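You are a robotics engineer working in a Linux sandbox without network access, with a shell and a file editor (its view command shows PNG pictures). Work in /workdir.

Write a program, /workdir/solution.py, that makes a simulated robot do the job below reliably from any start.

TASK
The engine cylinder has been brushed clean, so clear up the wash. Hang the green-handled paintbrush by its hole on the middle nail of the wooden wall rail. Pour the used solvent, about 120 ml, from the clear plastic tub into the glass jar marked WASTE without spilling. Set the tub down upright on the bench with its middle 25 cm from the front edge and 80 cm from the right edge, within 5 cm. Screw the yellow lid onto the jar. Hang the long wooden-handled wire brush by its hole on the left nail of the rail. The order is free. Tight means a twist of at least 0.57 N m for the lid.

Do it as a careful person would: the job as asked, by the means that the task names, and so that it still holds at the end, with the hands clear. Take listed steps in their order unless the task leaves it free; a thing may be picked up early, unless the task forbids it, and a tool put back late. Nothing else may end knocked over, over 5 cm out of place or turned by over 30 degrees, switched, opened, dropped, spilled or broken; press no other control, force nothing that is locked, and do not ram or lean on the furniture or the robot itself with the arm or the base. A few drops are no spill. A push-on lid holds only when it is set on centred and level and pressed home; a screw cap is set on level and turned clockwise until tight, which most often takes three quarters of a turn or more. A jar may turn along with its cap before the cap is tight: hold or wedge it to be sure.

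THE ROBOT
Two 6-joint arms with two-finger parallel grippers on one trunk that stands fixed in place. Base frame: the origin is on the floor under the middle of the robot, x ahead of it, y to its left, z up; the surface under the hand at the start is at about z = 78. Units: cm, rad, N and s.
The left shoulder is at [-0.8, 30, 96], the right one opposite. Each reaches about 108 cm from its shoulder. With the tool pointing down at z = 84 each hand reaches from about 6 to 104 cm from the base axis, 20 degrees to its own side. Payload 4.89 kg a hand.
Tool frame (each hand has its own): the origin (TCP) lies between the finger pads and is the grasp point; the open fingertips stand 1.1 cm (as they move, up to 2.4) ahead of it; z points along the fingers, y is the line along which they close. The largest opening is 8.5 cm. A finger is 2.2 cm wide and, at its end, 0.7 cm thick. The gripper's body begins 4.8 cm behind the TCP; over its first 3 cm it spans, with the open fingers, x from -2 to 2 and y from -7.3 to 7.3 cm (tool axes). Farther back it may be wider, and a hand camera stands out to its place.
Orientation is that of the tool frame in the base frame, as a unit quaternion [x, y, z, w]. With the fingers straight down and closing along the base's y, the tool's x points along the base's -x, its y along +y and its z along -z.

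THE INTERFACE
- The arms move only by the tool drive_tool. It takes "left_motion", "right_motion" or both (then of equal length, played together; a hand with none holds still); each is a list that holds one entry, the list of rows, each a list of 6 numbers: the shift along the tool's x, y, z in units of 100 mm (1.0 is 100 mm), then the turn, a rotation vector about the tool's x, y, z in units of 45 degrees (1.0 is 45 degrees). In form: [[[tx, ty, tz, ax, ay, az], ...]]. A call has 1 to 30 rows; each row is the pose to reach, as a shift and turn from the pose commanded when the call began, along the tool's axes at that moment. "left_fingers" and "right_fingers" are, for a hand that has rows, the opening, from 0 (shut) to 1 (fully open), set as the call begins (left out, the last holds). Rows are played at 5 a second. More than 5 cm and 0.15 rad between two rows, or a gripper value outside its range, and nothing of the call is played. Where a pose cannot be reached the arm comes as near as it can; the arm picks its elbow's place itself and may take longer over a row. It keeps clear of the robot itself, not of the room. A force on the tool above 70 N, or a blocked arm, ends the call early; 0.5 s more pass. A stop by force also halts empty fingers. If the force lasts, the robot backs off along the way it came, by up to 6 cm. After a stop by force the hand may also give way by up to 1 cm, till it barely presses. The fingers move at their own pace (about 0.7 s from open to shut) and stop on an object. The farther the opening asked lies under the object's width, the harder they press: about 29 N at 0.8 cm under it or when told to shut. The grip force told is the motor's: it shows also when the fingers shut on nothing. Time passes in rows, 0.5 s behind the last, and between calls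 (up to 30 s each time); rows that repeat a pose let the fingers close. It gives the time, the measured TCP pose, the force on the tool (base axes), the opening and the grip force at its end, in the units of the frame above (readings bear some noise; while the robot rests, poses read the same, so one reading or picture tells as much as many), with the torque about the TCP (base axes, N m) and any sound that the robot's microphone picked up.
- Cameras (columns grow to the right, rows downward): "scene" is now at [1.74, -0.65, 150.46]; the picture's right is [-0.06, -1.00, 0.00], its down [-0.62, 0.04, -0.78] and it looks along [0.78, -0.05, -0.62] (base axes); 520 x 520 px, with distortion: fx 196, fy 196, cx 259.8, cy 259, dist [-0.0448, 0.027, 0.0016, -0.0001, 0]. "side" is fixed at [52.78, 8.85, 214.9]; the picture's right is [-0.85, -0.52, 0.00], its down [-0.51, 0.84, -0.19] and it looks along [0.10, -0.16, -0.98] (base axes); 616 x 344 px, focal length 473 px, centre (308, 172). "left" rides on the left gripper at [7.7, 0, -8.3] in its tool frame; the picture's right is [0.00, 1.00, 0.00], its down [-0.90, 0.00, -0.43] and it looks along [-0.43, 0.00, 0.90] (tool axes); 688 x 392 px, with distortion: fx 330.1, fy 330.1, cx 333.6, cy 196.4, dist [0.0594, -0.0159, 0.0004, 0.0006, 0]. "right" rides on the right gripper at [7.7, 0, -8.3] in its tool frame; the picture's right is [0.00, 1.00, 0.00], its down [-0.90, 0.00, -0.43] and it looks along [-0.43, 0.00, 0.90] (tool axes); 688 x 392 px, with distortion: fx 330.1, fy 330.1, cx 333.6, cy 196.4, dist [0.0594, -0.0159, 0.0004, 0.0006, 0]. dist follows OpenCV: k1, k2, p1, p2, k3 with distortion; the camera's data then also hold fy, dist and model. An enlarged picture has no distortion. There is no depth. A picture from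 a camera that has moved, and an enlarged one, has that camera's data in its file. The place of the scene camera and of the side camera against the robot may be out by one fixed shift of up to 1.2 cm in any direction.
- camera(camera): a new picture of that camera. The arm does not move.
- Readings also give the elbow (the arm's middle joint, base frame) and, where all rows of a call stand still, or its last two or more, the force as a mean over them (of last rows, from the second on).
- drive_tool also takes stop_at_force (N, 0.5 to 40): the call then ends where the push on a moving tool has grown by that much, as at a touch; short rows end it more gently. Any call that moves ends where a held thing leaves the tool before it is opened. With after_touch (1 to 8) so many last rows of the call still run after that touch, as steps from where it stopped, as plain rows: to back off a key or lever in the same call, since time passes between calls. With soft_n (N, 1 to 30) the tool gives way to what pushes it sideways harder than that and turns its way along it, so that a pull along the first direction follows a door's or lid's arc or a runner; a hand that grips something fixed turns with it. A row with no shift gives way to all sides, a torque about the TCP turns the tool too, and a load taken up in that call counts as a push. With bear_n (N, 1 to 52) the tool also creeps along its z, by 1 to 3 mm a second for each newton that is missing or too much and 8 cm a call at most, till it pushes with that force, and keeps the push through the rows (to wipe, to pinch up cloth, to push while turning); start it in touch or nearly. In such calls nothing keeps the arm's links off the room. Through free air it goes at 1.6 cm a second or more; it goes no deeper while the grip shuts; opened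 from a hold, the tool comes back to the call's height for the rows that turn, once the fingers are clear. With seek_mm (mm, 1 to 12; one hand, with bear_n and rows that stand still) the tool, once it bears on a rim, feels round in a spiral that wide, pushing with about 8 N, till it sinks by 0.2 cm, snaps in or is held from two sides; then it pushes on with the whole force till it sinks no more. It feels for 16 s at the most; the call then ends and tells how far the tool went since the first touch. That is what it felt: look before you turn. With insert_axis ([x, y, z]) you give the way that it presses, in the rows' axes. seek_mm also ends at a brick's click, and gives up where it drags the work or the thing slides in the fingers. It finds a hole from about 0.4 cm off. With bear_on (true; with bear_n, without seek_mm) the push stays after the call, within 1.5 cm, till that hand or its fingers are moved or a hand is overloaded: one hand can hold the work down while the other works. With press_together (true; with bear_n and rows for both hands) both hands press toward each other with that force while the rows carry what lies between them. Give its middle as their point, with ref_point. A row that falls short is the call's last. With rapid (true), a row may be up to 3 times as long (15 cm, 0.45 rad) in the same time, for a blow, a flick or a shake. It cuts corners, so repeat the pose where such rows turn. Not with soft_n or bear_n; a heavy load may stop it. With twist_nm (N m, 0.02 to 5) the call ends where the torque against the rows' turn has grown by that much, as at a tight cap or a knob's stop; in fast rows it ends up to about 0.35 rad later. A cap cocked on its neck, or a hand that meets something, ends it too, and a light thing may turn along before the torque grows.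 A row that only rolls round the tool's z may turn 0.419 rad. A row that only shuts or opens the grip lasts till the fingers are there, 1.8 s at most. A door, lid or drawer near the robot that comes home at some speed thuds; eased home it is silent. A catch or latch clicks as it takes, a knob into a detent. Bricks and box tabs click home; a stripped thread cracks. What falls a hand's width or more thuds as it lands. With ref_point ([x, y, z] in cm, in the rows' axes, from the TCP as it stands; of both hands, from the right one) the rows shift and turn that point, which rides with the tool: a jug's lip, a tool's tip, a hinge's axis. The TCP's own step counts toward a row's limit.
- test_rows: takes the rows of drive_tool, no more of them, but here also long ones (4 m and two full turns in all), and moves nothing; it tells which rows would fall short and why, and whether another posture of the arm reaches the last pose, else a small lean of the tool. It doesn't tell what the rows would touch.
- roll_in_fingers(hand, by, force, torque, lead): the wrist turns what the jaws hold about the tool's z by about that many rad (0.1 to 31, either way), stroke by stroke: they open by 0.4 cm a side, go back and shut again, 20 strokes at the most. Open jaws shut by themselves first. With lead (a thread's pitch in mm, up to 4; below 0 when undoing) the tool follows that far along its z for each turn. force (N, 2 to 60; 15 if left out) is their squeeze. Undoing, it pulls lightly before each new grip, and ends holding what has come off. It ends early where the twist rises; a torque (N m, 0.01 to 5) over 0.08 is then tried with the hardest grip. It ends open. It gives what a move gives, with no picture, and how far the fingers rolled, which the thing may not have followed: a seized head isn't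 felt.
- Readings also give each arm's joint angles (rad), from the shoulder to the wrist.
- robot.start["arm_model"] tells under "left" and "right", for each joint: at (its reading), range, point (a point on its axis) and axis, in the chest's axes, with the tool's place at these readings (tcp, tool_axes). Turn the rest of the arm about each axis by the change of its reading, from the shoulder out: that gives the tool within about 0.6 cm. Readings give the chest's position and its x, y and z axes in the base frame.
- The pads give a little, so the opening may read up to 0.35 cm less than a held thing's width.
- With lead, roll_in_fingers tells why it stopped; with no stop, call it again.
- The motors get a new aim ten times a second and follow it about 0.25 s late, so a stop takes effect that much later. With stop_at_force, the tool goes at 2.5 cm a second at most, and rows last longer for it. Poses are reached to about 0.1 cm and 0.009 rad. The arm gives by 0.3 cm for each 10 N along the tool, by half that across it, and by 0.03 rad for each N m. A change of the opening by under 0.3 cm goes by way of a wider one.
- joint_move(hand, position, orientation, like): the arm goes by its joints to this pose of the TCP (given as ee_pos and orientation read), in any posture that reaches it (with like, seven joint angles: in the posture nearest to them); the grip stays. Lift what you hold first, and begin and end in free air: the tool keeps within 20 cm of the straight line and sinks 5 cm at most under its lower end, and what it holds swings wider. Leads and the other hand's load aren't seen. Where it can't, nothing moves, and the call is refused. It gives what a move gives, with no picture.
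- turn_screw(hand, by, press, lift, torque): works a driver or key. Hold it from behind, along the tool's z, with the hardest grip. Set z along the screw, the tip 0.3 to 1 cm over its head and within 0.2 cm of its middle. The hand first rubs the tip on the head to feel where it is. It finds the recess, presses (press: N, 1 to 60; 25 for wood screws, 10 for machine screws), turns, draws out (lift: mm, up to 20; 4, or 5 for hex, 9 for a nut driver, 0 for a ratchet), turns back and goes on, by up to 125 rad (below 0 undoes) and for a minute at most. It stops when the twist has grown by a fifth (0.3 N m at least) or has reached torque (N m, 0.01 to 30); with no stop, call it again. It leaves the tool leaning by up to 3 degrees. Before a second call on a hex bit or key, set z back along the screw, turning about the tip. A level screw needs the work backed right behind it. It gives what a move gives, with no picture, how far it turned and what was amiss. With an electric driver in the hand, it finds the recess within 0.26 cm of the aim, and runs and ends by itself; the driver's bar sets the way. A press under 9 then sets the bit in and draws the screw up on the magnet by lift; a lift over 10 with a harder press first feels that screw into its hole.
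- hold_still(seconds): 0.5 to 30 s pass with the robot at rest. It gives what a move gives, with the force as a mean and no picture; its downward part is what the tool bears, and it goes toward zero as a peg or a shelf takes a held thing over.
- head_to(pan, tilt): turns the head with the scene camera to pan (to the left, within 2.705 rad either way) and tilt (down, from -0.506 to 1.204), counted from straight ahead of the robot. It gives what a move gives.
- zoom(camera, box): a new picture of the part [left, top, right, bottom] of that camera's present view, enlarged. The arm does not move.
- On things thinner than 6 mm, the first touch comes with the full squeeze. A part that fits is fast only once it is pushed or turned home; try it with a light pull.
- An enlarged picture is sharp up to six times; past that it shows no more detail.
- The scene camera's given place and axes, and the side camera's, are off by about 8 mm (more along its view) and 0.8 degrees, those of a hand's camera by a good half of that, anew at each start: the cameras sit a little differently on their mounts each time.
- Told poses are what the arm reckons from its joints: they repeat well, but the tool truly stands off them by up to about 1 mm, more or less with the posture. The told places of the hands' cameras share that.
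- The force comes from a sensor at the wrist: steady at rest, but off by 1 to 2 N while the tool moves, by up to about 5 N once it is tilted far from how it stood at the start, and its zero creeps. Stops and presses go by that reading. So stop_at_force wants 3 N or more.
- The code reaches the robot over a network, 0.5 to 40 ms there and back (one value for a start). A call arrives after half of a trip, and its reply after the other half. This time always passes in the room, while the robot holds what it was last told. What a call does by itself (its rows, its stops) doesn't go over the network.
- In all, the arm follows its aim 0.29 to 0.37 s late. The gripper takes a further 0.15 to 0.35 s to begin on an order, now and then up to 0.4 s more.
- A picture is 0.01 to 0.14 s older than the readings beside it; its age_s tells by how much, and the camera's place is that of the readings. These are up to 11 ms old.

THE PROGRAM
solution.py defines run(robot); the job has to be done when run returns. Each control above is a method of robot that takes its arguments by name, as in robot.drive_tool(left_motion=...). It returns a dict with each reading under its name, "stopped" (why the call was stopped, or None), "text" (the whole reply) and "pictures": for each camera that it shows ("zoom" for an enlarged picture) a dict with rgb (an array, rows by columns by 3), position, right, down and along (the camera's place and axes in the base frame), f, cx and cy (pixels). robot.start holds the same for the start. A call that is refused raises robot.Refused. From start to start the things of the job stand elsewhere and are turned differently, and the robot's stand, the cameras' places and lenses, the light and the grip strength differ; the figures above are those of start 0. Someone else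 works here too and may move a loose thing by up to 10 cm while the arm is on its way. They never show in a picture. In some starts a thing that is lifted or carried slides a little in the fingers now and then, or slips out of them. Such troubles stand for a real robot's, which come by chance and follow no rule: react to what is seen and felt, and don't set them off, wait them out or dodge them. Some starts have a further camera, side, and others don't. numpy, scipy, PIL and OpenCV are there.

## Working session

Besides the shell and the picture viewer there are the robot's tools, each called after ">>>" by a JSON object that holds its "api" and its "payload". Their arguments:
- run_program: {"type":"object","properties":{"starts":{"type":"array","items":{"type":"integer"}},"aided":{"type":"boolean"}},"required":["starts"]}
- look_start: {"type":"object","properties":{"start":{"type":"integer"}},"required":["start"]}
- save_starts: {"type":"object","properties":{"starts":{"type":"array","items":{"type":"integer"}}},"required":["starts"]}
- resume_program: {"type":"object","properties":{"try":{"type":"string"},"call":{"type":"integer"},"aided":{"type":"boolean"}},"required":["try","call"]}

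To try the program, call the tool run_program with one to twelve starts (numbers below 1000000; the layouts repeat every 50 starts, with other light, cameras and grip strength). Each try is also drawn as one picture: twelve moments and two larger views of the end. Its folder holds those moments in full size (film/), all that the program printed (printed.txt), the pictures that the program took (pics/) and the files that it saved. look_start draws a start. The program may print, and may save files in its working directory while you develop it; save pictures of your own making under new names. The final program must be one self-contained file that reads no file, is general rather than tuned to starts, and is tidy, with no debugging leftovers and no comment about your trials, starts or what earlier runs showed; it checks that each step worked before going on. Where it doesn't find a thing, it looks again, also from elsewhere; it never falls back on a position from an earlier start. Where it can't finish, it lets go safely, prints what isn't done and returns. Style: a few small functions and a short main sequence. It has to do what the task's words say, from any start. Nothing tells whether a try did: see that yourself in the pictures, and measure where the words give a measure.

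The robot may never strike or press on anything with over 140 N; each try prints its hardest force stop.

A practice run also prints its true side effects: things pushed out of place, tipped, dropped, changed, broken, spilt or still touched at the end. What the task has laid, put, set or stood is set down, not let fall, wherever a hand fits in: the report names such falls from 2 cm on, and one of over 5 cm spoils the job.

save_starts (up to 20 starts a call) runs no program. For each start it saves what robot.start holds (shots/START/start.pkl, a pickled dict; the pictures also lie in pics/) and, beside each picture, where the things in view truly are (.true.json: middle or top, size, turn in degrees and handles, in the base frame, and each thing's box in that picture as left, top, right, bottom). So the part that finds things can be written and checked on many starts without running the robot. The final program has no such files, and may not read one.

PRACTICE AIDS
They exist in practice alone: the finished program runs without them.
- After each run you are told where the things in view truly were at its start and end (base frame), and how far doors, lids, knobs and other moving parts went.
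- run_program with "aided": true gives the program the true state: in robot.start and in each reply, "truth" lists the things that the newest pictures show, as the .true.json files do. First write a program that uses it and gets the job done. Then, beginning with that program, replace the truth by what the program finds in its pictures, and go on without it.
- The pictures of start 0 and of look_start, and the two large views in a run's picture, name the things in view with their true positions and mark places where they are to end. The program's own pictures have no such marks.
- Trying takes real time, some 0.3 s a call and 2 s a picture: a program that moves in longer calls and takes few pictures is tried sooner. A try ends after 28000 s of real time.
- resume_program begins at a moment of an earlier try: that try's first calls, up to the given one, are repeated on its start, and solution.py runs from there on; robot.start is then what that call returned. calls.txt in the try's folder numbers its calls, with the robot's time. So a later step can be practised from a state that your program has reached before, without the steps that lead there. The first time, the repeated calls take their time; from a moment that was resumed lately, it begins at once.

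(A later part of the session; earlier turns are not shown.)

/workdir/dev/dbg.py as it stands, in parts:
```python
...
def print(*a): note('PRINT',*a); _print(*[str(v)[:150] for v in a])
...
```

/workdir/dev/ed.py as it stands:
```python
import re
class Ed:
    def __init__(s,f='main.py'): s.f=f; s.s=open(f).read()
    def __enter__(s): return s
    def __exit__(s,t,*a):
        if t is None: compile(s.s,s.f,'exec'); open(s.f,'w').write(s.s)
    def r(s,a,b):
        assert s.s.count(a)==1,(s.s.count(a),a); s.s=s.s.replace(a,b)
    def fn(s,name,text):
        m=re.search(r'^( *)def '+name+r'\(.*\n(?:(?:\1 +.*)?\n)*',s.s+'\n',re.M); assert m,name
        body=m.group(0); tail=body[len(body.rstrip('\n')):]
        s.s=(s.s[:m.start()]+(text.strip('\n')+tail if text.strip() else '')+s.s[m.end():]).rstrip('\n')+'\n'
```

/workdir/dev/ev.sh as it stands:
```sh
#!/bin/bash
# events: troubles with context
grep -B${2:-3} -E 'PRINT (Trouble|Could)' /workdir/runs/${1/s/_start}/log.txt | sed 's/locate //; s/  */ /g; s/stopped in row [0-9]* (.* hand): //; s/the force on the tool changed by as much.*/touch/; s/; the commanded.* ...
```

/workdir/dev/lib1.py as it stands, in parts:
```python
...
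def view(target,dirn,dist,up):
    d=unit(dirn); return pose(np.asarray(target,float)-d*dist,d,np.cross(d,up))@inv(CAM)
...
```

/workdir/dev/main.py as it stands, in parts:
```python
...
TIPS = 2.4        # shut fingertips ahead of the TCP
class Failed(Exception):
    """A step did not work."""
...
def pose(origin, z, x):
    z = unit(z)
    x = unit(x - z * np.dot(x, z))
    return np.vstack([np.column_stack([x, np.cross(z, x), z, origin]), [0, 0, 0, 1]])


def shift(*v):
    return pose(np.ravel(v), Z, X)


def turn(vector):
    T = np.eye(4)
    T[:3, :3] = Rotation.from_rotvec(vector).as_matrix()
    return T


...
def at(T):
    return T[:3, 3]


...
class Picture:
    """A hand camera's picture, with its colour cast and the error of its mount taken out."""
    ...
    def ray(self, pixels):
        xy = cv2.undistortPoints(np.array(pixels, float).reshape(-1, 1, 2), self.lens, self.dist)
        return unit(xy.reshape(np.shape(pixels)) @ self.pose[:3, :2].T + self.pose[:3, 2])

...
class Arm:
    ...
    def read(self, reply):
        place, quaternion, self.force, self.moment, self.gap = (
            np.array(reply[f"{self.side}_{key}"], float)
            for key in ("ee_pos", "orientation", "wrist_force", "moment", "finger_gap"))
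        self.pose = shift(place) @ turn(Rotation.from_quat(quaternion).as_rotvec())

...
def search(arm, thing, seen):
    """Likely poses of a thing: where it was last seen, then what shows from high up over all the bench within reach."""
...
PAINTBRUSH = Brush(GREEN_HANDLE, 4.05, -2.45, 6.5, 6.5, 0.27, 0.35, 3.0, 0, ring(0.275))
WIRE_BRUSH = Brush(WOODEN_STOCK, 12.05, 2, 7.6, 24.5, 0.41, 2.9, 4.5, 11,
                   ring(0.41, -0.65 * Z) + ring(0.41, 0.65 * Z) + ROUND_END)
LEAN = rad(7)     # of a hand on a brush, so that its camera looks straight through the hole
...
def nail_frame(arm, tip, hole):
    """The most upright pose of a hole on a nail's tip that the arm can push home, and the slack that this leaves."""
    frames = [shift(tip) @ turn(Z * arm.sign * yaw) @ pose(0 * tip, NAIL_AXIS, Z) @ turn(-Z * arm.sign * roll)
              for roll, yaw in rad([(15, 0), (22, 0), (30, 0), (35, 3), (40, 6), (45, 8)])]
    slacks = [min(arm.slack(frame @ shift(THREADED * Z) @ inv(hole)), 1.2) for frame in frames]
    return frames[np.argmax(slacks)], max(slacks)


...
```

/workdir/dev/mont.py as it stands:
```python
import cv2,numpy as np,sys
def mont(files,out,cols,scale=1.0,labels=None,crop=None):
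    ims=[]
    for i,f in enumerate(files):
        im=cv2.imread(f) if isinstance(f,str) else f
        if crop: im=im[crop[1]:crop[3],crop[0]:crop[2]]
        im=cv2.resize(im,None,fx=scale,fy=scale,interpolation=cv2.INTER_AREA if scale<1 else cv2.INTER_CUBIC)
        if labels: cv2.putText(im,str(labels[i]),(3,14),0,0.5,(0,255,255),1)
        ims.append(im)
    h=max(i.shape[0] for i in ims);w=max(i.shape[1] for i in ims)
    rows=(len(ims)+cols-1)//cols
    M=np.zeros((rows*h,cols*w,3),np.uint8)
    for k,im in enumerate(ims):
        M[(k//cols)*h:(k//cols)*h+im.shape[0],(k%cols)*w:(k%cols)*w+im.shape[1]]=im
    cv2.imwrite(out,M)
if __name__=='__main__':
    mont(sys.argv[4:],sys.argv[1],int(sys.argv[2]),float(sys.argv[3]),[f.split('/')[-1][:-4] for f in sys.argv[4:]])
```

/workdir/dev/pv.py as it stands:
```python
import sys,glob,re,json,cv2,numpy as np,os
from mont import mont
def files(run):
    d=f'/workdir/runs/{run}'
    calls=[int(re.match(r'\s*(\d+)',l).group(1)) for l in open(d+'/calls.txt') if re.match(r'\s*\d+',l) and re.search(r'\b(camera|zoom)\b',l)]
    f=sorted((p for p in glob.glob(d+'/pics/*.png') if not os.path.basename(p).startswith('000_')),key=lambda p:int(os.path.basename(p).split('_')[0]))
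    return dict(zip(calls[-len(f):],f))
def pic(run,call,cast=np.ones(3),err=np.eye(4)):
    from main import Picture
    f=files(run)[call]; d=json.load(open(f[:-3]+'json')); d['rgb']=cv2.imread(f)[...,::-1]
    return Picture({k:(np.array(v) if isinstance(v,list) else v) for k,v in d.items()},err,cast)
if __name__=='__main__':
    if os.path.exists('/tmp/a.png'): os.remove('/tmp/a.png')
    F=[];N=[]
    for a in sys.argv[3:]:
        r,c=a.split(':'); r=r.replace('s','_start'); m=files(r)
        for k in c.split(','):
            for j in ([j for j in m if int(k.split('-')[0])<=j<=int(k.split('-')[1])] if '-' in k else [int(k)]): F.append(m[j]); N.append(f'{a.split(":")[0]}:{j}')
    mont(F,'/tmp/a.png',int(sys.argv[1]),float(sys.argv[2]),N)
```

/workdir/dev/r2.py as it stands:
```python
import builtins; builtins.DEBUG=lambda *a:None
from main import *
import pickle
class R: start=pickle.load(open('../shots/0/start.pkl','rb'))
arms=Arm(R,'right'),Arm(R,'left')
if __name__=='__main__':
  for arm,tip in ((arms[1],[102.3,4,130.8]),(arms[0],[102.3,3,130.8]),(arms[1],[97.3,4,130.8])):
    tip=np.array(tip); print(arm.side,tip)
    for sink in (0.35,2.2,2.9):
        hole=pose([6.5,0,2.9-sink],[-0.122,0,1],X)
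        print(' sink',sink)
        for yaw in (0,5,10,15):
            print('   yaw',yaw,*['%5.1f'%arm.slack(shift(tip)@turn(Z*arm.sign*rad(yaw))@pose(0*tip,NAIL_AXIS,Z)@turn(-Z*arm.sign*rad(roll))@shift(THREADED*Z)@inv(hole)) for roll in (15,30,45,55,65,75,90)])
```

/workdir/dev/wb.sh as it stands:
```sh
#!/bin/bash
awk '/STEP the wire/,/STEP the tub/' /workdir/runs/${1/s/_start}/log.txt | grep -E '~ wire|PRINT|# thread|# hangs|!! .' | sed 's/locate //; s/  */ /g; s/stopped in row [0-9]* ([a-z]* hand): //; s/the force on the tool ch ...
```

>>> {"api": "run_program", "payload": {"starts": [197,198,200,201,202,203,204,205,206,207,208,209]}}

```text
start 197: the program ran to its end; ended at 708 s after 328 calls; force stops 0; side effects: none; picture: runs/060_start197/film.png
truly, at the start (base frame, cm): pale bristled brush middle [79.3, -22.4, 84.1], turned 54.0 degrees; middle nail top [99.5, -2.0, 130.4], turned -90.0 degrees; wash tub middle [84.7, -22.8, 80.7], turned -144.0 degrees; waste jar middle [56.5, -19.2, 84.9], turned -122.0 degrees; wash bench top [62.2, 0.0, 78.0], turned -90.0 degrees; wire brush middle [56.8, 32.8, 80.0], turned -163.0 degrees; left nail top [99.5, 9.0, 130.4], turned -90.0 degrees
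truly, at the end (base frame, cm): pale bristled brush middle [99.5, -2.1, 122.8], turned -165.0 degrees; middle nail top [99.5, -2.0, 130.4], turned -90.0 degrees; wash tub middle [47.4, -0.3, 80.7], turned 179.0 degrees; waste jar middle [56.6, -19.2, 84.9], turned -127.0 degrees; wash bench top [62.2, 0.0, 78.0], turned -90.0 degrees; wire brush middle [100.2, 9.0, 117.7], turned -179.0 degrees; left nail top [99.5, 9.0, 130.4], turned -90.0 degrees; vice jaw middle [21.9, -69.0, 85.0], slid to 0.0 (shut 0.0, open 8.0)
truly, parts that move: parts scale tare button slides from 0 (shut) to 2 (open) mm: -0 at the start, -0 to -0 on the way, -0 at the end; vice jaw slides from 0 (shut) to 80 (open) mm: 0 at the start, 0 to 0 on the way, 0 at the end
Trouble with the wire brush: the grip missed
The wash is cleared up.

start 198: the program ran to its end; ended at 1295 s after 548 calls; force stops 0; side effects: none; picture: runs/060_start198/film.png
truly, at the start (base frame, cm): pale bristled brush middle [79.3, -27.4, 84.1], turned 54.0 degrees; middle nail top [99.5, -7.0, 130.4], turned -90.0 degrees; wash tub middle [84.7, -27.8, 80.7], turned -144.0 degrees; waste jar middle [58.1, -40.4, 84.9], turned 166.0 degrees; wash bench top [62.2, -5.0, 78.0], turned -90.0 degrees; wire brush middle [64.2, 7.9, 80.0], turned 79.0 degrees; left nail top [99.5, 4.0, 130.4], turned -90.0 degrees
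truly, at the end (base frame, cm): pale bristled brush middle [99.5, -7.1, 122.8], turned -164.0 degrees; middle nail top [99.5, -7.0, 130.4], turned -90.0 degrees; wash tub middle [47.1, -5.5, 80.7], turned 179.0 degrees; waste jar middle [57.6, -40.5, 84.9], turned 158.0 degrees; wash bench top [62.2, -5.0, 78.0], turned -90.0 degrees; wire brush middle [100.1, 4.0, 117.7], turned -177.0 degrees; left nail top [99.5, 4.0, 130.4], turned -90.0 degrees; lid middle [57.6, -40.5, 91.4], turned -4.0 degrees; vice jaw middle [21.9, -74.0, 85.0], slid to 0.0 (shut 0.0, open 8.0)
truly, parts that move: parts scale tare button slides from 0 (shut) to 2 (open) mm: -0 at the start, -0 to -0 on the way, -0 at the end; vice jaw slides from 0 (shut) to 80 (open) mm: 0 at the start, 0 to 0 on the way, 0 at the end
Trouble with the wire brush: the hole did not go over the nail
Trouble with the wire brush: the fingers met something on their way down
Trouble with the wire brush: the hole did not go over the nail
Trouble with the wire brush: the hole did not go over the nail
Trouble with the wire brush: the left arm did not get through (stopped in row 13 (left hand): the held thing left the tool; the commanded pose is now 
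The wash is cleared up.

start 200: the program ran to its end; ended at 615 s after 273 calls; force stops 0; side effects: none; picture: runs/060_start200/film.png
truly, at the start (base frame, cm): pale bristled brush middle [79.3, -27.4, 84.1], turned 54.0 degrees; middle nail top [99.5, -7.0, 130.4], turned -90.0 degrees; wash tub middle [84.7, -27.8, 80.7], turned -144.0 degrees; waste jar middle [56.9, -25.2, 84.9], turned 166.0 degrees; wash bench top [62.3, -5.0, 78.0], turned -90.0 degrees; wire brush middle [67.6, 16.3, 80.0], turned 94.0 degrees; left nail top [99.5, 4.0, 130.4], turned -90.0 degrees
truly, at the end (base frame, cm): pale bristled brush middle [98.9, -7.0, 122.9], turned -169.0 degrees; middle nail top [99.5, -7.0, 130.4], turned -90.0 degrees; wash tub middle [47.0, -5.0, 80.7], turned -179.0 degrees; waste jar middle [56.6, -25.5, 84.9], turned 157.0 degrees; wash bench top [62.3, -5.0, 78.0], turned -90.0 degrees; wire brush middle [99.9, 4.1, 117.7], turned 176.0 degrees; left nail top [99.5, 4.0, 130.4], turned -90.0 degrees; vice jaw middle [22.0, -74.0, 85.0], slid to 0.0 (shut 0.0, open 8.0)
truly, parts that move: parts scale tare button slides from 0 (shut) to 2 (open) mm: -0 at the start, -0 to -0 on the way, -0 at the end; vice jaw slides from 0 (shut) to 80 (open) mm: 0 at the start, 0 to 0 on the way, 0 at the end
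The wash is cleared up.

start 201: the program ran to its end; ended at 633 s after 288 calls; force stops 0; side effects: none; picture: runs/060_start201/film.png
truly, at the start (base frame, cm): pale bristled brush middle [79.3, -22.4, 84.1], turned 54.0 degrees; middle nail top [99.5, -2.0, 130.4], turned -90.0 degrees; wash tub middle [84.7, -22.8, 80.7], turned -144.0 degrees; waste jar middle [61.9, -41.3, 84.9], turned -126.0 degrees; wash bench top [62.3, 0.0, 78.0], turned -90.0 degrees; wire brush middle [46.5, 30.4, 80.0], turned -3.0 degrees; left nail top [99.5, 9.0, 130.4], turned -90.0 degrees
truly, at the end (base frame, cm): pale bristled brush middle [99.4, -1.9, 122.8], turned 164.0 degrees; middle nail top [99.5, -2.0, 130.4], turned -90.0 degrees; wash tub middle [46.9, 0.4, 80.7], turned 180.0 degrees; waste jar middle [62.0, -41.7, 84.9], turned -136.0 degrees; wash bench top [62.3, 0.0, 78.0], turned -90.0 degrees; wire brush middle [100.0, 9.0, 117.7], turned -179.0 degrees; left nail top [99.5, 9.0, 130.4], turned -90.0 degrees; lid middle [62.0, -41.7, 91.4], turned -18.0 degrees; vice jaw middle [22.0, -69.0, 85.0], slid to 0.0 (shut 0.0, open 8.0)
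truly, parts that move: parts scale tare button slides from 0 (shut) to 2 (open) mm: -0 at the start, -0 to -0 on the way, -0 at the end; vice jaw slides from 0 (shut) to 80 (open) mm: 0 at the start, 0 to 0 on the way, 0 at the end; top spares chest drawer slides from 0 (shut) to 315 (open) mm: 0 at the start, 0 to 0 on the way, 0 at the end; second spares chest drawer slides from 0 (shut) to 315 (open) mm: 0 at the start, 0 to 0 on the way, 0 at the end
The wash is cleared up.

start 202: the program ran to its end; ended at 657 s after 313 calls; force stops 0; side effects: none; picture: runs/060_start202/film.png
truly, at the start (base frame, cm): pale bristled brush middle [79.3, -22.4, 84.1], turned 54.0 degrees; middle nail top [99.5, -2.0, 130.4], turned -90.0 degrees; wash tub middle [84.7, -22.8, 80.7], turned -144.0 degrees; waste jar middle [55.8, -24.9, 84.9], turned 161.0 degrees; wash bench top [62.2, 0.0, 78.0], turned -90.0 degrees; wire brush middle [36.8, 20.7, 80.0], turned -33.0 degrees; left nail top [99.5, 9.0, 130.4], turned -90.0 degrees
truly, at the end (base frame, cm): pale bristled brush middle [99.8, -2.1, 122.7], turned -165.0 degrees; middle nail top [99.5, -2.0, 130.4], turned -90.0 degrees; wash tub middle [46.6, 0.2, 80.7], turned 180.0 degrees; waste jar middle [55.8, -24.8, 84.9], turned 152.0 degrees; wash bench top [62.2, 0.0, 78.0], turned -90.0 degrees; wire brush middle [100.3, 9.0, 117.7], turned -179.0 degrees; left nail top [99.5, 9.0, 130.4], turned -90.0 degrees; vice jaw middle [21.9, -69.0, 85.0], slid to 0.0 (shut 0.0, open 8.0)
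truly, parts that move: parts scale tare button slides from 0 (shut) to 2 (open) mm: -0 at the start, -0 to -0 on the way, -0 at the end; vice jaw slides from 0 (shut) to 80 (open) mm: 0 at the start, 0 to 0 on the way, 0 at the end; top spares chest drawer slides from 0 (shut) to 315 (open) mm: 0 at the start, 0 to 0 on the way, 0 at the end
The wash is cleared up.

start 203: the program ran to its end; ended at 690 s after 302 calls; force stops 0; side effects: none; picture: runs/060_start203/film.png
truly, at the start (base frame, cm): pale bristled brush middle [84.3, -7.4, 84.1], turned 54.0 degrees; middle nail top [104.5, 13.0, 130.4], turned -90.0 degrees; wash tub middle [89.7, -7.8, 80.7], turned -144.0 degrees; waste jar middle [51.8, -26.9, 84.9], turned 26.0 degrees; wash bench top [67.3, 15.0, 78.0], turned -90.0 degrees; wire brush middle [68.5, 42.2, 80.0], turned -106.0 degrees; left nail top [104.5, 24.0, 130.4], turned -90.0 degrees
truly, at the end (base frame, cm): pale bristled brush middle [104.6, 13.1, 122.7], turned 175.0 degrees; middle nail top [104.5, 13.0, 130.4], turned -90.0 degrees; wash tub middle [51.9, 15.0, 80.7], turned -180.0 degrees; waste jar middle [52.0, -26.9, 84.9], turned 17.0 degrees; wash bench top [67.3, 15.0, 78.0], turned -90.0 degrees; wire brush middle [105.1, 24.0, 117.7], turned -177.0 degrees; left nail top [104.5, 24.0, 130.4], turned -90.0 degrees; vice jaw middle [26.9, -54.0, 85.0], slid to 0.0 (shut 0.0, open 8.0); lid middle [52.0, -26.9, 91.4], turned -21.0 degrees
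truly, parts that move: vice jaw slides from 0 (shut) to 80 (open) mm: 0 at the start, 0 to 0 on the way, 0 at the end; vice screw bar turns from 0 (shut) to 200 (open) degrees: 0 at the start, 0 to 0 on the way, 0 at the end; degreaser spray trigger turns from 0 (shut) to 20 (open) degrees: -0 at the start, -0 to -0 on the way, -0 at the end
The wash is cleared up.

start 204: the program ran to its end; ended at 1069 s after 462 calls; force stops 0; side effects: none; picture: runs/060_start204/film.png
truly, at the start (base frame, cm): pale bristled brush middle [84.3, -17.4, 84.1], turned 54.0 degrees; middle nail top [104.5, 3.0, 130.4], turned -90.0 degrees; wash tub middle [89.7, -17.8, 80.7], turned -144.0 degrees; waste jar middle [58.1, -15.2, 84.9], turned 90.0 degrees; wash bench top [67.3, 5.0, 78.0], turned -90.0 degrees; wire brush middle [58.8, 37.2, 80.0], turned -6.0 degrees; left nail top [104.5, 14.0, 130.4], turned -90.0 degrees
truly, at the end (base frame, cm): pale bristled brush middle [104.6, 3.1, 122.8], turned 166.0 degrees; middle nail top [104.5, 3.0, 130.4], turned -90.0 degrees; wash tub middle [51.9, 5.2, 80.7], turned 180.0 degrees; waste jar middle [58.2, -15.2, 84.9], turned 85.0 degrees; wash bench top [67.3, 5.0, 78.0], turned -90.0 degrees; wire brush middle [105.0, 14.0, 117.7], turned -177.0 degrees; left nail top [104.5, 14.0, 130.4], turned -90.0 degrees; vice jaw middle [27.0, -64.0, 85.0], slid to 0.0 (shut 0.0, open 8.0)
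truly, parts that move: vice jaw slides from 0 (shut) to 80 (open) mm: 0 at the start, 0 to 0 on the way, 0 at the end; parts scale tare button slides from 0 (shut) to 2 (open) mm: -0 at the start, -0 to -0 on the way, -0 at the end; top spares chest drawer slides from 0 (shut) to 315 (open) mm: 0 at the start, 0 to 0 on the way, 0 at the end; second spares chest drawer slides from 0 (shut) to 315 (open) mm: 0 at the start, 0 to 0 on the way, 0 at the end
Trouble with the wire brush: the left arm did not get through (stopped in row 1 (left hand): the held thing left the tool; the commanded pose is now t
Trouble with the wire brush: the left arm did not get through (stopped in row 19 (left hand): the held thing left the tool; the commanded pose is now 
Trouble with the wire brush: it slipped out of the fingers
Could not clear the right hand: the right arm did not get through (stopped in row 2 (left hand): the held thing left the tool; the commanded pose is n
Trouble with the wire brush: the left arm did not get through (stopped in row 25 (left hand): the held thing left the tool; the commanded pose is now 
The wash is cleared up.

start 205: the program ran to its end; ended at 648 s after 300 calls; force stops 0; side effects: none; picture: runs/060_start205/film.png
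truly, at the start (base frame, cm): pale bristled brush middle [79.3, -27.4, 84.1], turned 54.0 degrees; middle nail top [99.5, -7.0, 130.4], turned -90.0 degrees; wash tub middle [84.7, -27.8, 80.7], turned -144.0 degrees; waste jar middle [54.8, -42.1, 84.9], turned 159.0 degrees; wash bench top [62.2, -5.0, 78.0], turned -90.0 degrees; wire brush middle [64.1, 31.8, 80.0], turned 167.0 degrees; left nail top [99.5, 4.0, 130.4], turned -90.0 degrees
truly, at the end (base frame, cm): pale bristled brush middle [99.4, -7.1, 122.8], turned -171.0 degrees; middle nail top [99.5, -7.0, 130.4], turned -90.0 degrees; wash tub middle [46.8, -4.8, 80.7], turned -180.0 degrees; waste jar middle [54.9, -42.1, 84.9], turned 154.0 degrees; wash bench top [62.2, -5.0, 78.0], turned -90.0 degrees; wire brush middle [100.3, 4.1, 117.7], turned 178.0 degrees; left nail top [99.5, 4.0, 130.4], turned -90.0 degrees; lid middle [54.9, -42.1, 91.4], turned 0.0 degrees; vice jaw middle [21.9, -74.0, 85.0], slid to 0.0 (shut 0.0, open 8.0)
truly, parts that move: parts scale tare button slides from 0 (shut) to 2 (open) mm: -0 at the start, -0 to -0 on the way, -0 at the end; vice jaw slides from 0 (shut) to 80 (open) mm: 0 at the start, 0 to 0 on the way, 0 at the end
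The wash is cleared up.

start 206: the program ran to its end; ended at 623 s after 291 calls; force stops 0; side effects: none; picture: runs/060_start206/film.png
truly, at the start (base frame, cm): pale bristled brush middle [79.3, -17.4, 84.1], turned 54.0 degrees; middle nail top [99.5, 3.0, 130.4], turned -90.0 degrees; wash tub middle [84.7, -17.8, 80.7], turned -144.0 degrees; waste jar middle [64.0, -35.4, 84.9], turned -11.0 degrees; wash bench top [62.3, 5.0, 78.0], turned -90.0 degrees; wire brush middle [47.7, 39.5, 80.0], turned -51.0 degrees; left nail top [99.5, 14.0, 130.4], turned -90.0 degrees
truly, at the end (base frame, cm): pale bristled brush middle [99.6, 3.1, 122.8], turned 175.0 degrees; middle nail top [99.5, 3.0, 130.4], turned -90.0 degrees; wash tub middle [46.8, 5.0, 80.7], turned 180.0 degrees; waste jar middle [64.6, -35.7, 84.9], turned -35.0 degrees; wash bench top [62.3, 5.0, 78.0], turned -90.0 degrees; wire brush middle [100.2, 14.0, 117.7], turned -177.0 degrees; left nail top [99.5, 14.0, 130.4], turned -90.0 degrees; vice jaw middle [21.9, -64.0, 85.0], slid to 0.0 (shut 0.0, open 8.0); lid middle [64.6, -35.7, 91.4], turned -33.0 degrees
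truly, parts that move: parts scale tare button slides from 0 (shut) to 2 (open) mm: -0 at the start, -0 to -0 on the way, -0 at the end; vice jaw slides from 0 (shut) to 80 (open) mm: 0 at the start, 0 to 0 on the way, 0 at the end; top spares chest drawer slides from 0 (shut) to 315 (open) mm: 0 at the start, 0 to 0 on the way, 0 at the end
The wash is cleared up.

start 207: the program ran to its end; ended at 697 s after 312 calls; force stops 0; side effects: none; picture: runs/060_start207/film.png
truly, at the start (base frame, cm): pale bristled brush middle [79.3, -22.4, 84.1], turned 54.0 degrees; middle nail top [99.5, -2.0, 130.4], turned -90.0 degrees; wash tub middle [84.7, -22.8, 80.7], turned -144.0 degrees; waste jar middle [51.8, -43.0, 84.9], turned 15.0 degrees; wash bench top [62.2, 0.0, 78.0], turned -90.0 degrees; wire brush middle [45.3, 26.2, 80.0], turned 65.0 degrees; left nail top [99.5, 9.0, 130.4], turned -90.0 degrees
truly, at the end (base frame, cm): pale bristled brush middle [99.6, -2.0, 122.8], turned 172.0 degrees; middle nail top [99.5, -2.0, 130.4], turned -90.0 degrees; wash tub middle [47.0, 0.2, 80.7], turned 180.0 degrees; waste jar middle [51.9, -43.2, 84.9], turned 10.0 degrees; wash bench top [62.2, 0.0, 78.0], turned -90.0 degrees; wire brush middle [100.1, 9.0, 117.7], turned -177.0 degrees; left nail top [99.5, 9.0, 130.4], turned -90.0 degrees; lid middle [51.9, -43.2, 91.4], turned -19.0 degrees; vice jaw middle [21.9, -69.0, 85.0], slid to 0.0 (shut 0.0, open 8.0)
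truly, parts that move: parts scale tare button slides from 0 (shut) to 2 (open) mm: -0 at the start, -0 to -0 on the way, -0 at the end; vice jaw slides from 0 (shut) to 80 (open) mm: 0 at the start, 0 to 0 on the way, 0 at the end; top spares chest drawer slides from 0 (shut) to 315 (open) mm: 0 at the start, 0 to 0 on the way, 0 at the end; vice screw bar turns from 0 (shut) to 200 (open) degrees: 0 at the start, 0 to 0 on the way, 0 at the end
The wash is cleared up.

start 208: the program ran to its end; ended at 641 s after 298 calls; force stops 0; side effects: none; picture: runs/060_start208/film.png
truly, at the start (base frame, cm): pale bristled brush middle [79.3, -22.4, 84.1], turned 54.0 degrees; middle nail top [99.5, -2.0, 130.4], turned -90.0 degrees; wash tub middle [84.7, -22.8, 80.7], turned -144.0 degrees; waste jar middle [57.1, -32.6, 84.9], turned -42.0 degrees; wash bench top [62.3, 0.0, 78.0], turned -90.0 degrees; wire brush middle [57.3, 29.6, 80.0], turned 156.0 degrees; left nail top [99.5, 9.0, 130.4], turned -90.0 degrees
truly, at the end (base frame, cm): pale bristled brush middle [99.2, -2.0, 122.8], turned -165.0 degrees; middle nail top [99.5, -2.0, 130.4], turned -90.0 degrees; wash tub middle [46.7, -0.5, 80.7], turned 180.0 degrees; waste jar middle [56.7, -32.4, 84.9], turned -40.0 degrees; wash bench top [62.3, 0.0, 78.0], turned -90.0 degrees; wire brush middle [100.0, 9.0, 117.7], turned -178.0 degrees; left nail top [99.5, 9.0, 130.4], turned -90.0 degrees; lid middle [56.7, -32.4, 91.4], turned 2.0 degrees; vice jaw middle [22.0, -69.0, 85.0], slid to 0.0 (shut 0.0, open 8.0)
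truly, parts that move: parts scale tare button slides from 0 (shut) to 2 (open) mm: -0 at the start, -0 to -0 on the way, -0 at the end; vice jaw slides from 0 (shut) to 80 (open) mm: 0 at the start, 0 to 0 on the way, 0 at the end
The wash is cleared up.

start 209: the program ran to its end; ended at 636 s after 296 calls; force stops 0; side effects: none; picture: runs/060_start209/film.png
truly, at the start (base frame, cm): pale bristled brush middle [79.3, -27.4, 84.1], turned 54.0 degrees; middle nail top [99.5, -7.0, 130.4], turned -90.0 degrees; wash tub middle [84.7, -27.8, 80.7], turned -144.0 degrees; waste jar middle [53.6, -48.1, 84.9], turned -80.0 degrees; wash bench top [62.3, -5.0, 78.0], turned -90.0 degrees; wire brush middle [45.6, 14.5, 80.0], turned 157.0 degrees; left nail top [99.5, 4.0, 130.4], turned -90.0 degrees
truly, at the end (base frame, cm): pale bristled brush middle [99.6, -6.9, 122.8], turned 168.0 degrees; middle nail top [99.5, -7.0, 130.4], turned -90.0 degrees; wash tub middle [47.8, -4.6, 80.7], turned 180.0 degrees; waste jar middle [53.7, -48.0, 84.9], turned -86.0 degrees; wash bench top [62.3, -5.0, 78.0], turned -90.0 degrees; wire brush middle [100.2, 3.9, 117.7], turned -173.0 degrees; left nail top [99.5, 4.0, 130.4], turned -90.0 degrees; lid middle [53.7, -48.0, 91.4], turned -16.0 degrees
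truly, parts that move: parts scale tare button slides from 0 (shut) to 2 (open) mm: -0 at the start, -0 to -0 on the way, -0 at the end; vice jaw slides from 0 (shut) to 80 (open) mm: 0 at the start, 0 to 0 on the way, 0 at the end
Trouble with the solvent: the right arm did not get through (stopped in row 18 (right hand): the held thing left the tool; the commanded pose is now t
The wash is cleared up.
```

```bash
cd /workdir/dev; grep -E 'PRINT|thread|sight|locate wire' ../runs/060_start198/log.txt | awk -F'[][]' '$2>100&&$2<440' | sed 's/  */ /g; s/PRINT Trouble with the wire brush//; s/# sight /s/' | cut -c1-100 | awk '{ if ($2 ~ /^s0/) printf "%s%s/%s ", $1,$2,$3; else print }'; echo; ./ev.sh 060s204 3; ./ev.sh 060s209 4
```

```text
[108]s0.69/1.09 [110]s0.72/1.09 [115] locate wire brush 13 c 0.81 ok [64.17 7.92 81.4 ] err 0.81 0.77 0.49
[119] locate wire brush 13 c 0.74 ok [64.1 7.62 81.4 ] err 0.74 0.72 0.44
[133]s0.20/0.86 [133]s0.19/0.99 [133]s0.19/1.01 [135]s0.68/1.05 [137]s0.75/1.07 [139]s0.17/1.01 [139]s0.17/1.11 [139]s0.17/1.01 [143]s0.18/1.01 [143]s0.18/0.89 [143]s0.17/0.99 [143] # thread [ 0.55 0.19 -0.45] [ 7.02 -0.06 0.49] [ 0.01 -8.04 -0.13]
[150]s0.19/0.86 [150]s0.18/1.01 [150]s0.18/1.01 [152]s0.67/1.05 [154]s0.75/1.07 [156]s0.17/1.07 [156]s0.17/1.01 [156]s0.17/1.01 [163]s0.18/0.91 [163]s0.17/0.99 [163]s0.17/1.01 [163] # thread [ 0.39 -0.07 0.91] [ 6.32 -0.06 0.65] [ 0.01 -8.67 -0.15]
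[164] : the hole did not go over the nail
[181]s0.69/1.09 [183]s0.73/1.09 [188] locate wire brush 13 c 0.81 ok [63.84 6.81 81.4 ] err 0.81 0.77 0.49
[192] locate wire brush 13 c 0.74 ok [63.91 6.86 81.4 ] err 0.74 0.71 0.43
[195] : the fingers met something on their way down
[204]s0.71/1.09 [206]s0.71/1.09 [211] locate wire brush 13 c 0.80 ok [68.81 11.87 81.4 ] err 0.80 0.78 0.46
[214] locate wire brush 13 c 0.82 ok [68.85 11.93 81.4 ] err 0.82 0.79 0.51
[218] locate wire brush 13 c 0.76 ok [68.85 11.68 81.4 ] err 0.76 0.75 0.46
[232]s0.20/0.99 [232]s0.19/0.99 [232]s0.20/1.01 [234]s0.63/1.05 [236]s0.72/1.07 [238]s0.19/0.99 [238]s0.18/1.01 [238]s0.18/0.99 [242]s0.17/1.03 [242]s0.18/0.99 [242]s0.18/1.01 [242] # thread [-0.76 -0.02 0.05] [ 7.03 -0.08 0.49] [ 0.01 -8. -0.19]
[249]s0.19/0.97 [249]s0.19/1.01 [249]s0.20/0.99 [251]s0.65/1.05 [253]s0.71/1.05 [255]s0.18/0.99 [255]s0.18/1.01 [255]s0.18/1.01 [258]s0.18/1.01 [258]s0.18/1.01 [258]s0.18/1.01 [258] # thread [-0.91 0.08 0.11] [ 6.99 -0.04 0.48] [ 0.01 -8. -0.1 ]
[259] : the hole did not go over the nail
[276]s0.70/1.09 [278]s0.73/1.09 [283] locate wire brush 13 c 0.82 ok [68.89 11.68 81.4 ] err 0.82 0.79 0.52
[287] locate wire brush 13 c 0.76 ok [68.89 11.43 81.4 ] err 0.76 0.75 0.46
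[301]s0.20/0.86 [301]s0.19/1.01 [301]s0.19/1.01 [303]s0.68/1.07 [305]s0.74/1.07 [307]s0.17/1.11 [307]s0.17/1.01 [307]s0.17/0.99 [311]s0.18/0.89 [311]s0.18/1.01 [311]s0.18/0.99 [311] # thread [0.49 0.12 0.23] [ 7. -0.08 0.47] [ 0.01 -8.01 -0.19]
[318]s0.20/0.95 [318]s0.20/1.01 [318]s0.20/0.99 [320]s0.65/1.05 [322]s0.73/1.09 [324]s0.19/0.89 [324]s0.18/1.01 [324]s0.18/0.99 [328]s0.18/1.01 [328]s0.18/1.01 [328]s0.18/1.01 [328] # thread [ 0.13 -0.05 -0.07] [ 7.11 -0.18 1.72] [ 0.04 -10.83 -0.42]
[329] : the hole did not go over the nail
[346]s0.69/1.09 [348]s0.71/1.09 [353] locate wire brush 13 c 0.82 ok [68.94 11.24 81.4 ] err 0.82 0.79 0.51
[357] locate wire brush 13 c 0.75 ok [68.93 10.93 81.4 ] err 0.75 0.75 0.46
[364] : the left arm did not get through (stopped in row 13 (left hand): the held thing left the too
[373]s0.71/1.09 [375]s0.72/1.09 [380] locate wire brush 13 c 0.60 NONE [68.34 -3.06 81.4 ] err 0.60 0.48 0.33
[383] locate wire brush 45 c 0.74 ok [68.92 -7.26 81.4 ] err 0.74 0.67 0.44
[386] locate wire brush 13 c 0.77 ok [68.92 -7.26 81.4 ] err 0.77 0.70 0.48
[390] locate wire brush 13 c 0.67 ok [68.94 -7.14 81.4 ] err 0.67 0.65 0.42
[404]s0.20/0.99 [404]s0.20/0.99 [404]s0.20/1.01 [406]s0.64/1.07 [408]s0.72/1.09 [410]s0.21/1.01 [410]s0.21/1.01 [410]s0.21/0.99 [415]s0.25/1.01 [415]s0.25/1.01 [415]s0.25/0.99 [415] # thread [ 2.57 0.03 -0.49] [ 7.46 -0.05 0.31] [ 0.01 -7.45 -0.11]

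[149] . l 7 t 363.50 [96.51 13.13 123.74] F [-2.9 1.3 3.5] gap 0.00 23.40 !! heard: thud thud
[150] # sight 0.72 1.05
[151] . l 7 t 364.20 [96.47 13.08 123.83] F [-3.3 0.7 3.1] gap 0.00 22.80 !! the held thing left the tool
[151] ! the wire brush:  (the held thing left the tool
[178] . l 9 t 432.20 [77.81 14.49 84.42] F [-0.3 0.1 -1.7] gap 1.41 38.90
[179] . l 12 t 435.20 [77.71 14.44 103.97] F [-0.2 -0.3 -1.5] gap 1.41 38.80
[180] . l 19 t 439.70 [52.7 25.35 103.92] F [-0.8 -0.2 1.0] gap 0.00 30.80 !! heard: thud thud thud the held thing left the tool
[180] ! the wire brush:  (the held thing left the tool
[210] . l 4 t 509.20 [43.44 37.05 80.74] F [0.2 -0.2 -0.2] gap 2.05 38.50
[211] . l 9 t 511.60 [43.41 37.01 83.72] F [0.2 -0.2 -1.5] gap 2.05 38.80
[212] . l 13 t 514.80 [43.39 36.96 104.03] F [0.2 -0.2 -0.4] gap 0.00 30.80 !! heard: thud
[212] ! the wire brush: it slipped out of the fingers
[213] . r 5 t 515.70 [42.07 -58.04 121.98] F [0.0 -0.5 0.4] gap 4.05 0.00 !! the held thing left the tool
[213] PRINT Could not clear the right hand:  (the held thing left the tool
[254] . l 9 t 616.40 [49.82 26.65 83.89] F [0.0 0.0 -1.7] gap 2.00 38.30
[255] . l 13 t 619.60 [49.86 26.6 104.03] F [0.3 0.1 -1.1] gap 2.00 38.60
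[256] . l 30 t 625.00 [57.7 28.61 103.99] F [0.5 -0.3 0.0] gap 0.00 31.50 !! heard: thud thud the held thing left the tool
[256] ! the wire brush:  (the held thing left the tool
[180] . r 20 t 431.00 [46.93 -50.26 107.14] F [3.2 2.0 -0.5] gap 0.27 19.30
[181] . r 29 t 437.50 [40.84 -39.66 101.63] F [2.0 -0.2 -0.8] gap 0.27 19.00
[182] . r 4 t 439.00 [40.85 -39.65 103.99] F [2.0 0.0 -1.3] gap 0.27 18.70
[183] . r 18 t 443.70 [39.5 -4.94 104.03] F [1.8 0.1 -0.7] gap 0.00 18.00 !! heard: thud the held thing left the tool
[183] ! the solvent:  (the held thing left the tool
```

```bash
cd /workdir/dev; python3 pv.py 3 0.6 060s198:133,139,143,255,410,415; for d in ../runs/060_* ../runs/052_* ../runs/048_*; do awk -v n=${d##*start} '/STEP the paint/{s="P"} /STEP the wire/{s="W"} /# sight/{c=$1; k[c]++; if(k[c]==3 && m[s]++<3) o[s]=o[s]" "$4} END{printf "%s P%s W%s\n",n,o["P"],o["W"]}' $d/log.txt; done | paste - - -
```

```text
197 P 0.85 0.87 0.70 W 0.36 0.42 0.49	198 P 0.85 0.82 0.64 W 0.19 0.17 0.17	200 P 0.87 0.81 0.71 W 0.33 0.39 0.40
201 P 0.85 0.82 0.66 W 0.38 0.47 0.53	202 P 0.88 0.83 0.60 W 0.36 0.41 0.48	203 P 0.85 0.82 0.76 W 0.37 0.41 0.42
204 P 0.87 0.84 0.81 W 0.36 0.35 0.41	205 P 0.85 0.84 0.61 W 0.38 0.41 0.44	206 P 0.82 0.78 0.59 W 0.37 0.39 0.42
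207 P 0.87 0.80 0.77 W 0.34 0.40 0.41	208 P 0.85 0.83 0.70 W 0.34 0.39 0.42	209 P 0.89 0.83 0.80 W 0.32 0.37 0.39
186 P 0.91 0.86 0.81 W 0.36 0.40 0.41	187 P 0.85 0.81 0.63 W 0.37 0.43 0.47	188 P 0.91 0.86 0.67 W 0.35 0.44 0.56
189 P 0.87 0.83 0.66 W 0.36 0.40 0.42	190 P 0.85 0.84 0.67 W 0.33 0.45 0.56	191 P 0.82 0.76 0.63 W 0.40 0.50 0.58
192 P 0.85 0.80 0.65 W 0.36 0.42 0.47	193 P 0.87 0.84 0.64 W 0.36 0.44 0.48	194 P 0.85 0.77 0.60 W 0.40 0.49 0.58
195 P 0.84 0.84 0.68 W 0.23 0.23 0.29	196 P 0.85 0.84 0.72 W 0.35 0.40 0.44	199 P 0.86 0.80 0.61 W 0.37 0.43 0.52
174 P 0.88 0.81 0.67 W 0.30 0.32 0.35	175 P 0.87 0.85 0.65 W 0.38 0.47 0.49	176 P 0.90 0.85 0.64 W 0.31 0.40 0.41
177 P 0.81 0.76 0.67 W	178 P 0.90 0.85 0.62 W 0.37 0.46 0.55	179 P 0.89 0.82 0.62 W 0.36 0.40 0.45
180 P 0.91 0.87 0.79 W 0.36 0.41 0.46	181 P 0.86 0.82 0.59 W 0.28 0.31 0.34	182 P 0.85 0.78 0.64 W 0.36 0.28 0.32
183 P 0.84 0.81 0.60 W 0.41 0.43 0.52	184 P 0.81 0.76 0.65 W 0.35 0.42 0.52	185 P 0.87 0.83 0.62 W 0.35 0.42 0.43
```

View /tmp/a.png

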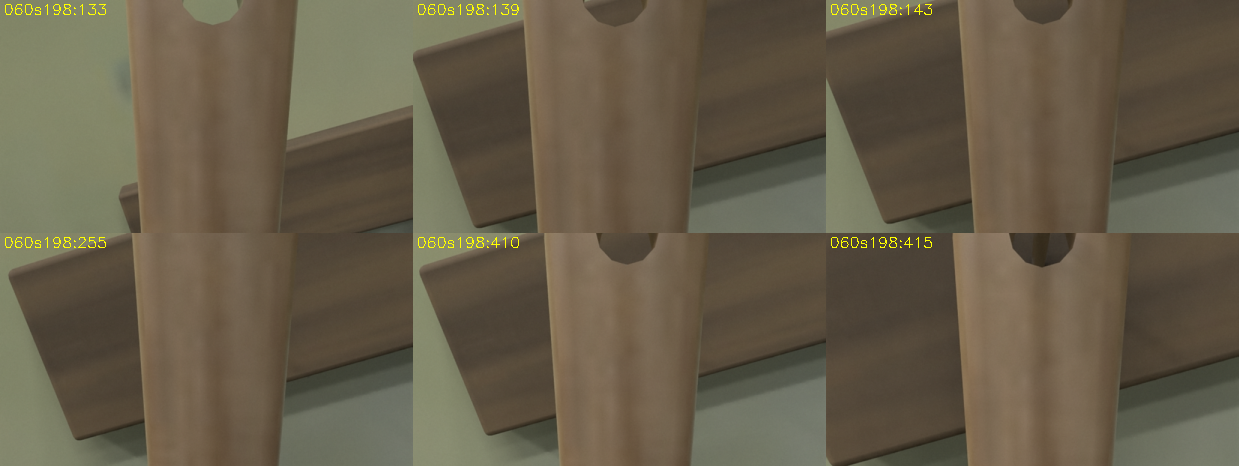

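```bash
cd /workdir/dev; cat > t24.py <<'E'
from r2 import *
import json,glob,re
o=[]
for d in sorted(glob.glob('../runs/04[258]_*')+glob.glob('../runs/052_*')+glob.glob('../runs/060_*')):
    j=json.load(open(d+'/pics/000_left.json'))
    st=eval(open(d+'/state.txt').read().strip().split('\n')[-1].split('|')[1])
    j['rgb']=np.zeros((392,688,3))
    P=Picture({k:(np.array(v) if isinstance(v,list) else v) for k,v in j.items()},np.eye(4),np.ones(3))
    R=inv(pose(0*X,-Z,-X))@P.pose; R[:3,3]=arms[1].mount[:3,3]
    P.pose=R@np.array(st[1][1][0])
    r=P.ray([[340,0]])[0]; e=at(P.pose)
    x=(e+r*(0.3-e[2])/r[2])[0]
    L=open(d+'/log.txt').read()
    h=re.findall(r'# thread \[[^\]]*\] \[([^\]]*)\]',L.split('STEP the wire')[1])
    o.append((round(float(x),2),d[-3:],j['f'],j['cy'],np.round(R[:3,2],2)[0].item(),h[0] if h else ''))
for r in sorted(o)[:14]+sorted(o)[30:31]+sorted(o)[-3:]: print(*r)
fs=[]
for s in range(50):
    S=pickle.load(open(f'../shots/{s}/start.pkl','rb'))
    class Q: start=S
    for side in ('left','right'):
        a=Arm(Q,side); fs.append((a.first.lens[0,0],*at(a.mount),a.mount[0,2],a.first.lens[1,2]))
fs=np.array(fs); print(fs.min(0).round(2),fs.max(0).round(2))
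E
python3 t24.py
```

```text
7.4 195 330.1 196.4 -0.43  7.32 -0.1   0.12
7.56 198 330.1 196.4 -0.43  7.02 -0.06  0.49
7.73 174 330.1 196.4 -0.43  7.27 -0.    0.28
7.8 150 330.1 196.4 -0.43 6.5  0.14 0.13
7.81 181 330.1 196.4 -0.43 7.55 0.05 0.41
7.87 172 330.1 196.4 -0.43  7.61 -0.05  0.6 
7.94 152 330.1 196.4 -0.43  5.44  0.   -2.93
8.04 207 330.1 196.4 -0.43 7.4  0.04 0.26
8.05 160 330.1 196.4 -0.43 6.45 0.14 0.13
8.06 182 330.1 196.4 -0.43 7.58 0.11 0.26
8.07 168 330.1 196.4 -0.43 
8.07 189 330.1 196.4 -0.43  7.38 -0.1   0.27
8.08 185 330.1 196.4 -0.43 7.34 0.   0.27
8.09 165 330.1 196.4 -0.43  7.32 -0.11  0.44
8.35 197 330.1 196.4 -0.43 7.31 0.16 0.28
8.91 194 330.1 196.4 -0.43 7.53 0.11 0.28
8.98 177 330.1 196.4 -0.43 
9.36 188 330.1 196.4 -0.43  7.65 -0.09  0.48
[ 3.301e+02  7.570e+00 -1.400e-01 -8.430e+00 -4.300e-01  1.964e+02] [ 3.301e+02  7.860e+00  1.400e-01 -8.090e+00 -4.300e-01  1.964e+02]
```

```bash
cd /workdir/dev; python3 - <<'E'
from ed import Ed
with Ed() as e:
    e.fn('plan_hanging','''
def plan_hanging(arms, brush, tip):
    """An arm that reaches the nail, and the brush with the deepest grip for it that leaves the hole in its view."""
    for sink in np.linspace(brush.sink, brush.sink / 2, 5):
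        for arm in reversed(arms) if brush.nail > 0 else arms:
            shank = min(brush.shank, at(arm.mount @ arm.mount_error)[0] - 0.4)
            hole = shift((TIPS - sink) * Z) @ turn(-Y * LEAN) @ shift(shank, 0, -0.3)
            if nail_frame(arm, tip, hole)[1] > 0.6:
                return arm, brush._replace(sink=sink, shank=shank)
    raise Failed("the nail is out of reach")
''')
E
cat > t25.py <<'E'
from r2 import *
for dx,dy in ((5,15),(5,5),(5,0),(5,-5),(0,5),(0,-5)):
  for b in (PAINTBRUSH,WIRE_BRUSH):
    o=[]
    for ex in (0,0.3):
      for cx in (-1.5,-1,-0.5,0,0.5):
        for a in arms: a.mount_error=inv(a.mount)@shift(cx*X)@a.mount
        tip=np.array([97.3+dx+ex,-2+dy+b.nail,130.8])
        try: a,bb=plan_hanging(arms,b,tip); o.append(f'{a.side[0]}{bb.sink:.1f}')
        except Failed: o.append('NONE')
      o.append('|')
    print(dx,dy,b.thing.name[:5],*o)
E
python3 t25.py; python3 - <<'E'
import glob,re,collections,numpy as np
C=collections.defaultdict(list)
for d in sorted(glob.glob('../runs/04[258]_*')+glob.glob('../runs/052_*')+glob.glob('../runs/060_*')):
    step=''
    for l in open(d+'/log.txt'):
        if 'STEP' in l: step=l.split('STEP')[1].strip().replace('solvent','tub')
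        m=re.search(r'locate (.*) (\d+) c ([\d.]+) (\w+)',l)
        if m and m[2]=='13' and m[4]=='ok': C[step,m[1]].append((float(m[3]),d[-3:]))
        m=re.search(r'# (tub_slide|upside_down|hangs) ([\d.]+) ?([-\d.]*)',l)
        if m: C[m[1],''].append((float(m[2]),d[-3:]))
for k,v in C.items():
    v=sorted(v)
    if k[0]=='hangs': v=[x for x in v if 0.05<x[0]<0.95]
    print(k,*[f'{a}@{b}' for a,b in v[:7]])
E
```

```text
5 15 paint l0.3 l0.3 l0.3 l0.3 l0.3 | l0.3 l0.3 l0.3 l0.3 l0.3 |
5 15 wire  l2.9 l2.9 l2.9 l2.9 l2.9 | l2.9 l2.9 l2.9 l2.9 l2.9 |
5 5 paint l0.3 l0.3 l0.3 l0.3 l0.3 | l0.3 l0.3 l0.3 l0.3 l0.3 |
5 5 wire  l2.9 l2.9 l2.9 l2.9 l2.9 | l2.9 l2.9 l2.9 l2.9 l2.9 |
5 0 paint r0.3 r0.3 r0.3 r0.3 r0.3 | r0.3 r0.3 r0.3 r0.3 r0.3 |
5 0 wire  l2.9 l2.9 l2.9 l2.9 l2.9 | l2.9 l2.9 l2.9 l2.9 l2.9 |
5 -5 paint r0.3 r0.3 r0.3 r0.3 r0.3 | r0.3 r0.3 r0.3 r0.3 r0.3 |
5 -5 wire  l1.4 l1.4 l1.8 l2.2 l2.2 | NONE l1.4 l1.4 l1.8 l1.8 |
0 5 paint r0.3 r0.3 r0.3 r0.3 r0.3 | r0.3 r0.3 r0.3 r0.3 r0.3 |
0 5 wire  l2.9 l2.9 l2.9 l2.9 l2.9 | l2.9 l2.9 l2.9 l2.9 l2.9 |
0 -5 paint r0.3 r0.3 r0.3 r0.3 r0.3 | r0.3 r0.3 r0.3 r0.3 r0.3 |
0 -5 wire  l2.9 l2.9 l2.9 l2.9 l2.9 | l2.9 l2.9 l2.9 l2.9 l2.9 |
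('looking around', 'lid') 0.62@191 0.66@179 0.67@163 0.68@157 0.7@156 0.71@181 0.71@195
('looking around', 'jar') 0.77@206 0.78@163 0.78@183 0.78@188 0.79@150 0.79@151 0.79@152
('looking around', 'paintbrush') 0.81@163 0.82@151 0.82@152 0.82@153 0.82@156 0.82@157 0.83@150
('looking around', 'wire brush') 0.7@192 0.71@196 0.73@169 0.74@171 0.75@194 0.76@157 0.76@199
('hangs', '') 0.1@151 0.53@152 0.53@152 0.59@152 0.85@151
('the paintbrush', 'paintbrush') 0.8@163 0.82@151 0.82@152 0.82@153 0.82@156 0.82@157 0.82@165
('the wire brush', 'wire brush') 0.67@198 0.69@163 0.69@177 0.69@192 0.7@192 0.72@163 0.72@182
('the tub', 'jar') 0.39@197 0.41@191 0.5@190 0.52@195 0.52@196 0.52@208 0.53@177
('the tub', 'tub') 0.53@168 0.54@163 0.55@150 0.55@167 0.55@174 0.55@177 0.56@165
('tub_slide', '') 0.45@197 0.51@164 0.57@152 0.59@181 0.59@193 0.6@186 0.61@154
('the lid', 'jar') 0.7@191 0.73@197 0.78@172 0.78@172 0.78@189 0.78@206 0.79@150
('the lid', 'lid') 0.84@162 0.87@150 0.87@152 0.87@167 0.87@183 0.87@187 0.87@202
('upside_down', '') 0.66@162 0.95@195 0.96@166 0.97@153 0.97@154 0.97@156 0.97@158
('the lid', 'lid on the jar') 0.77@184 0.77@195 0.78@178 0.81@187 0.81@195 0.81@206 0.82@151
```

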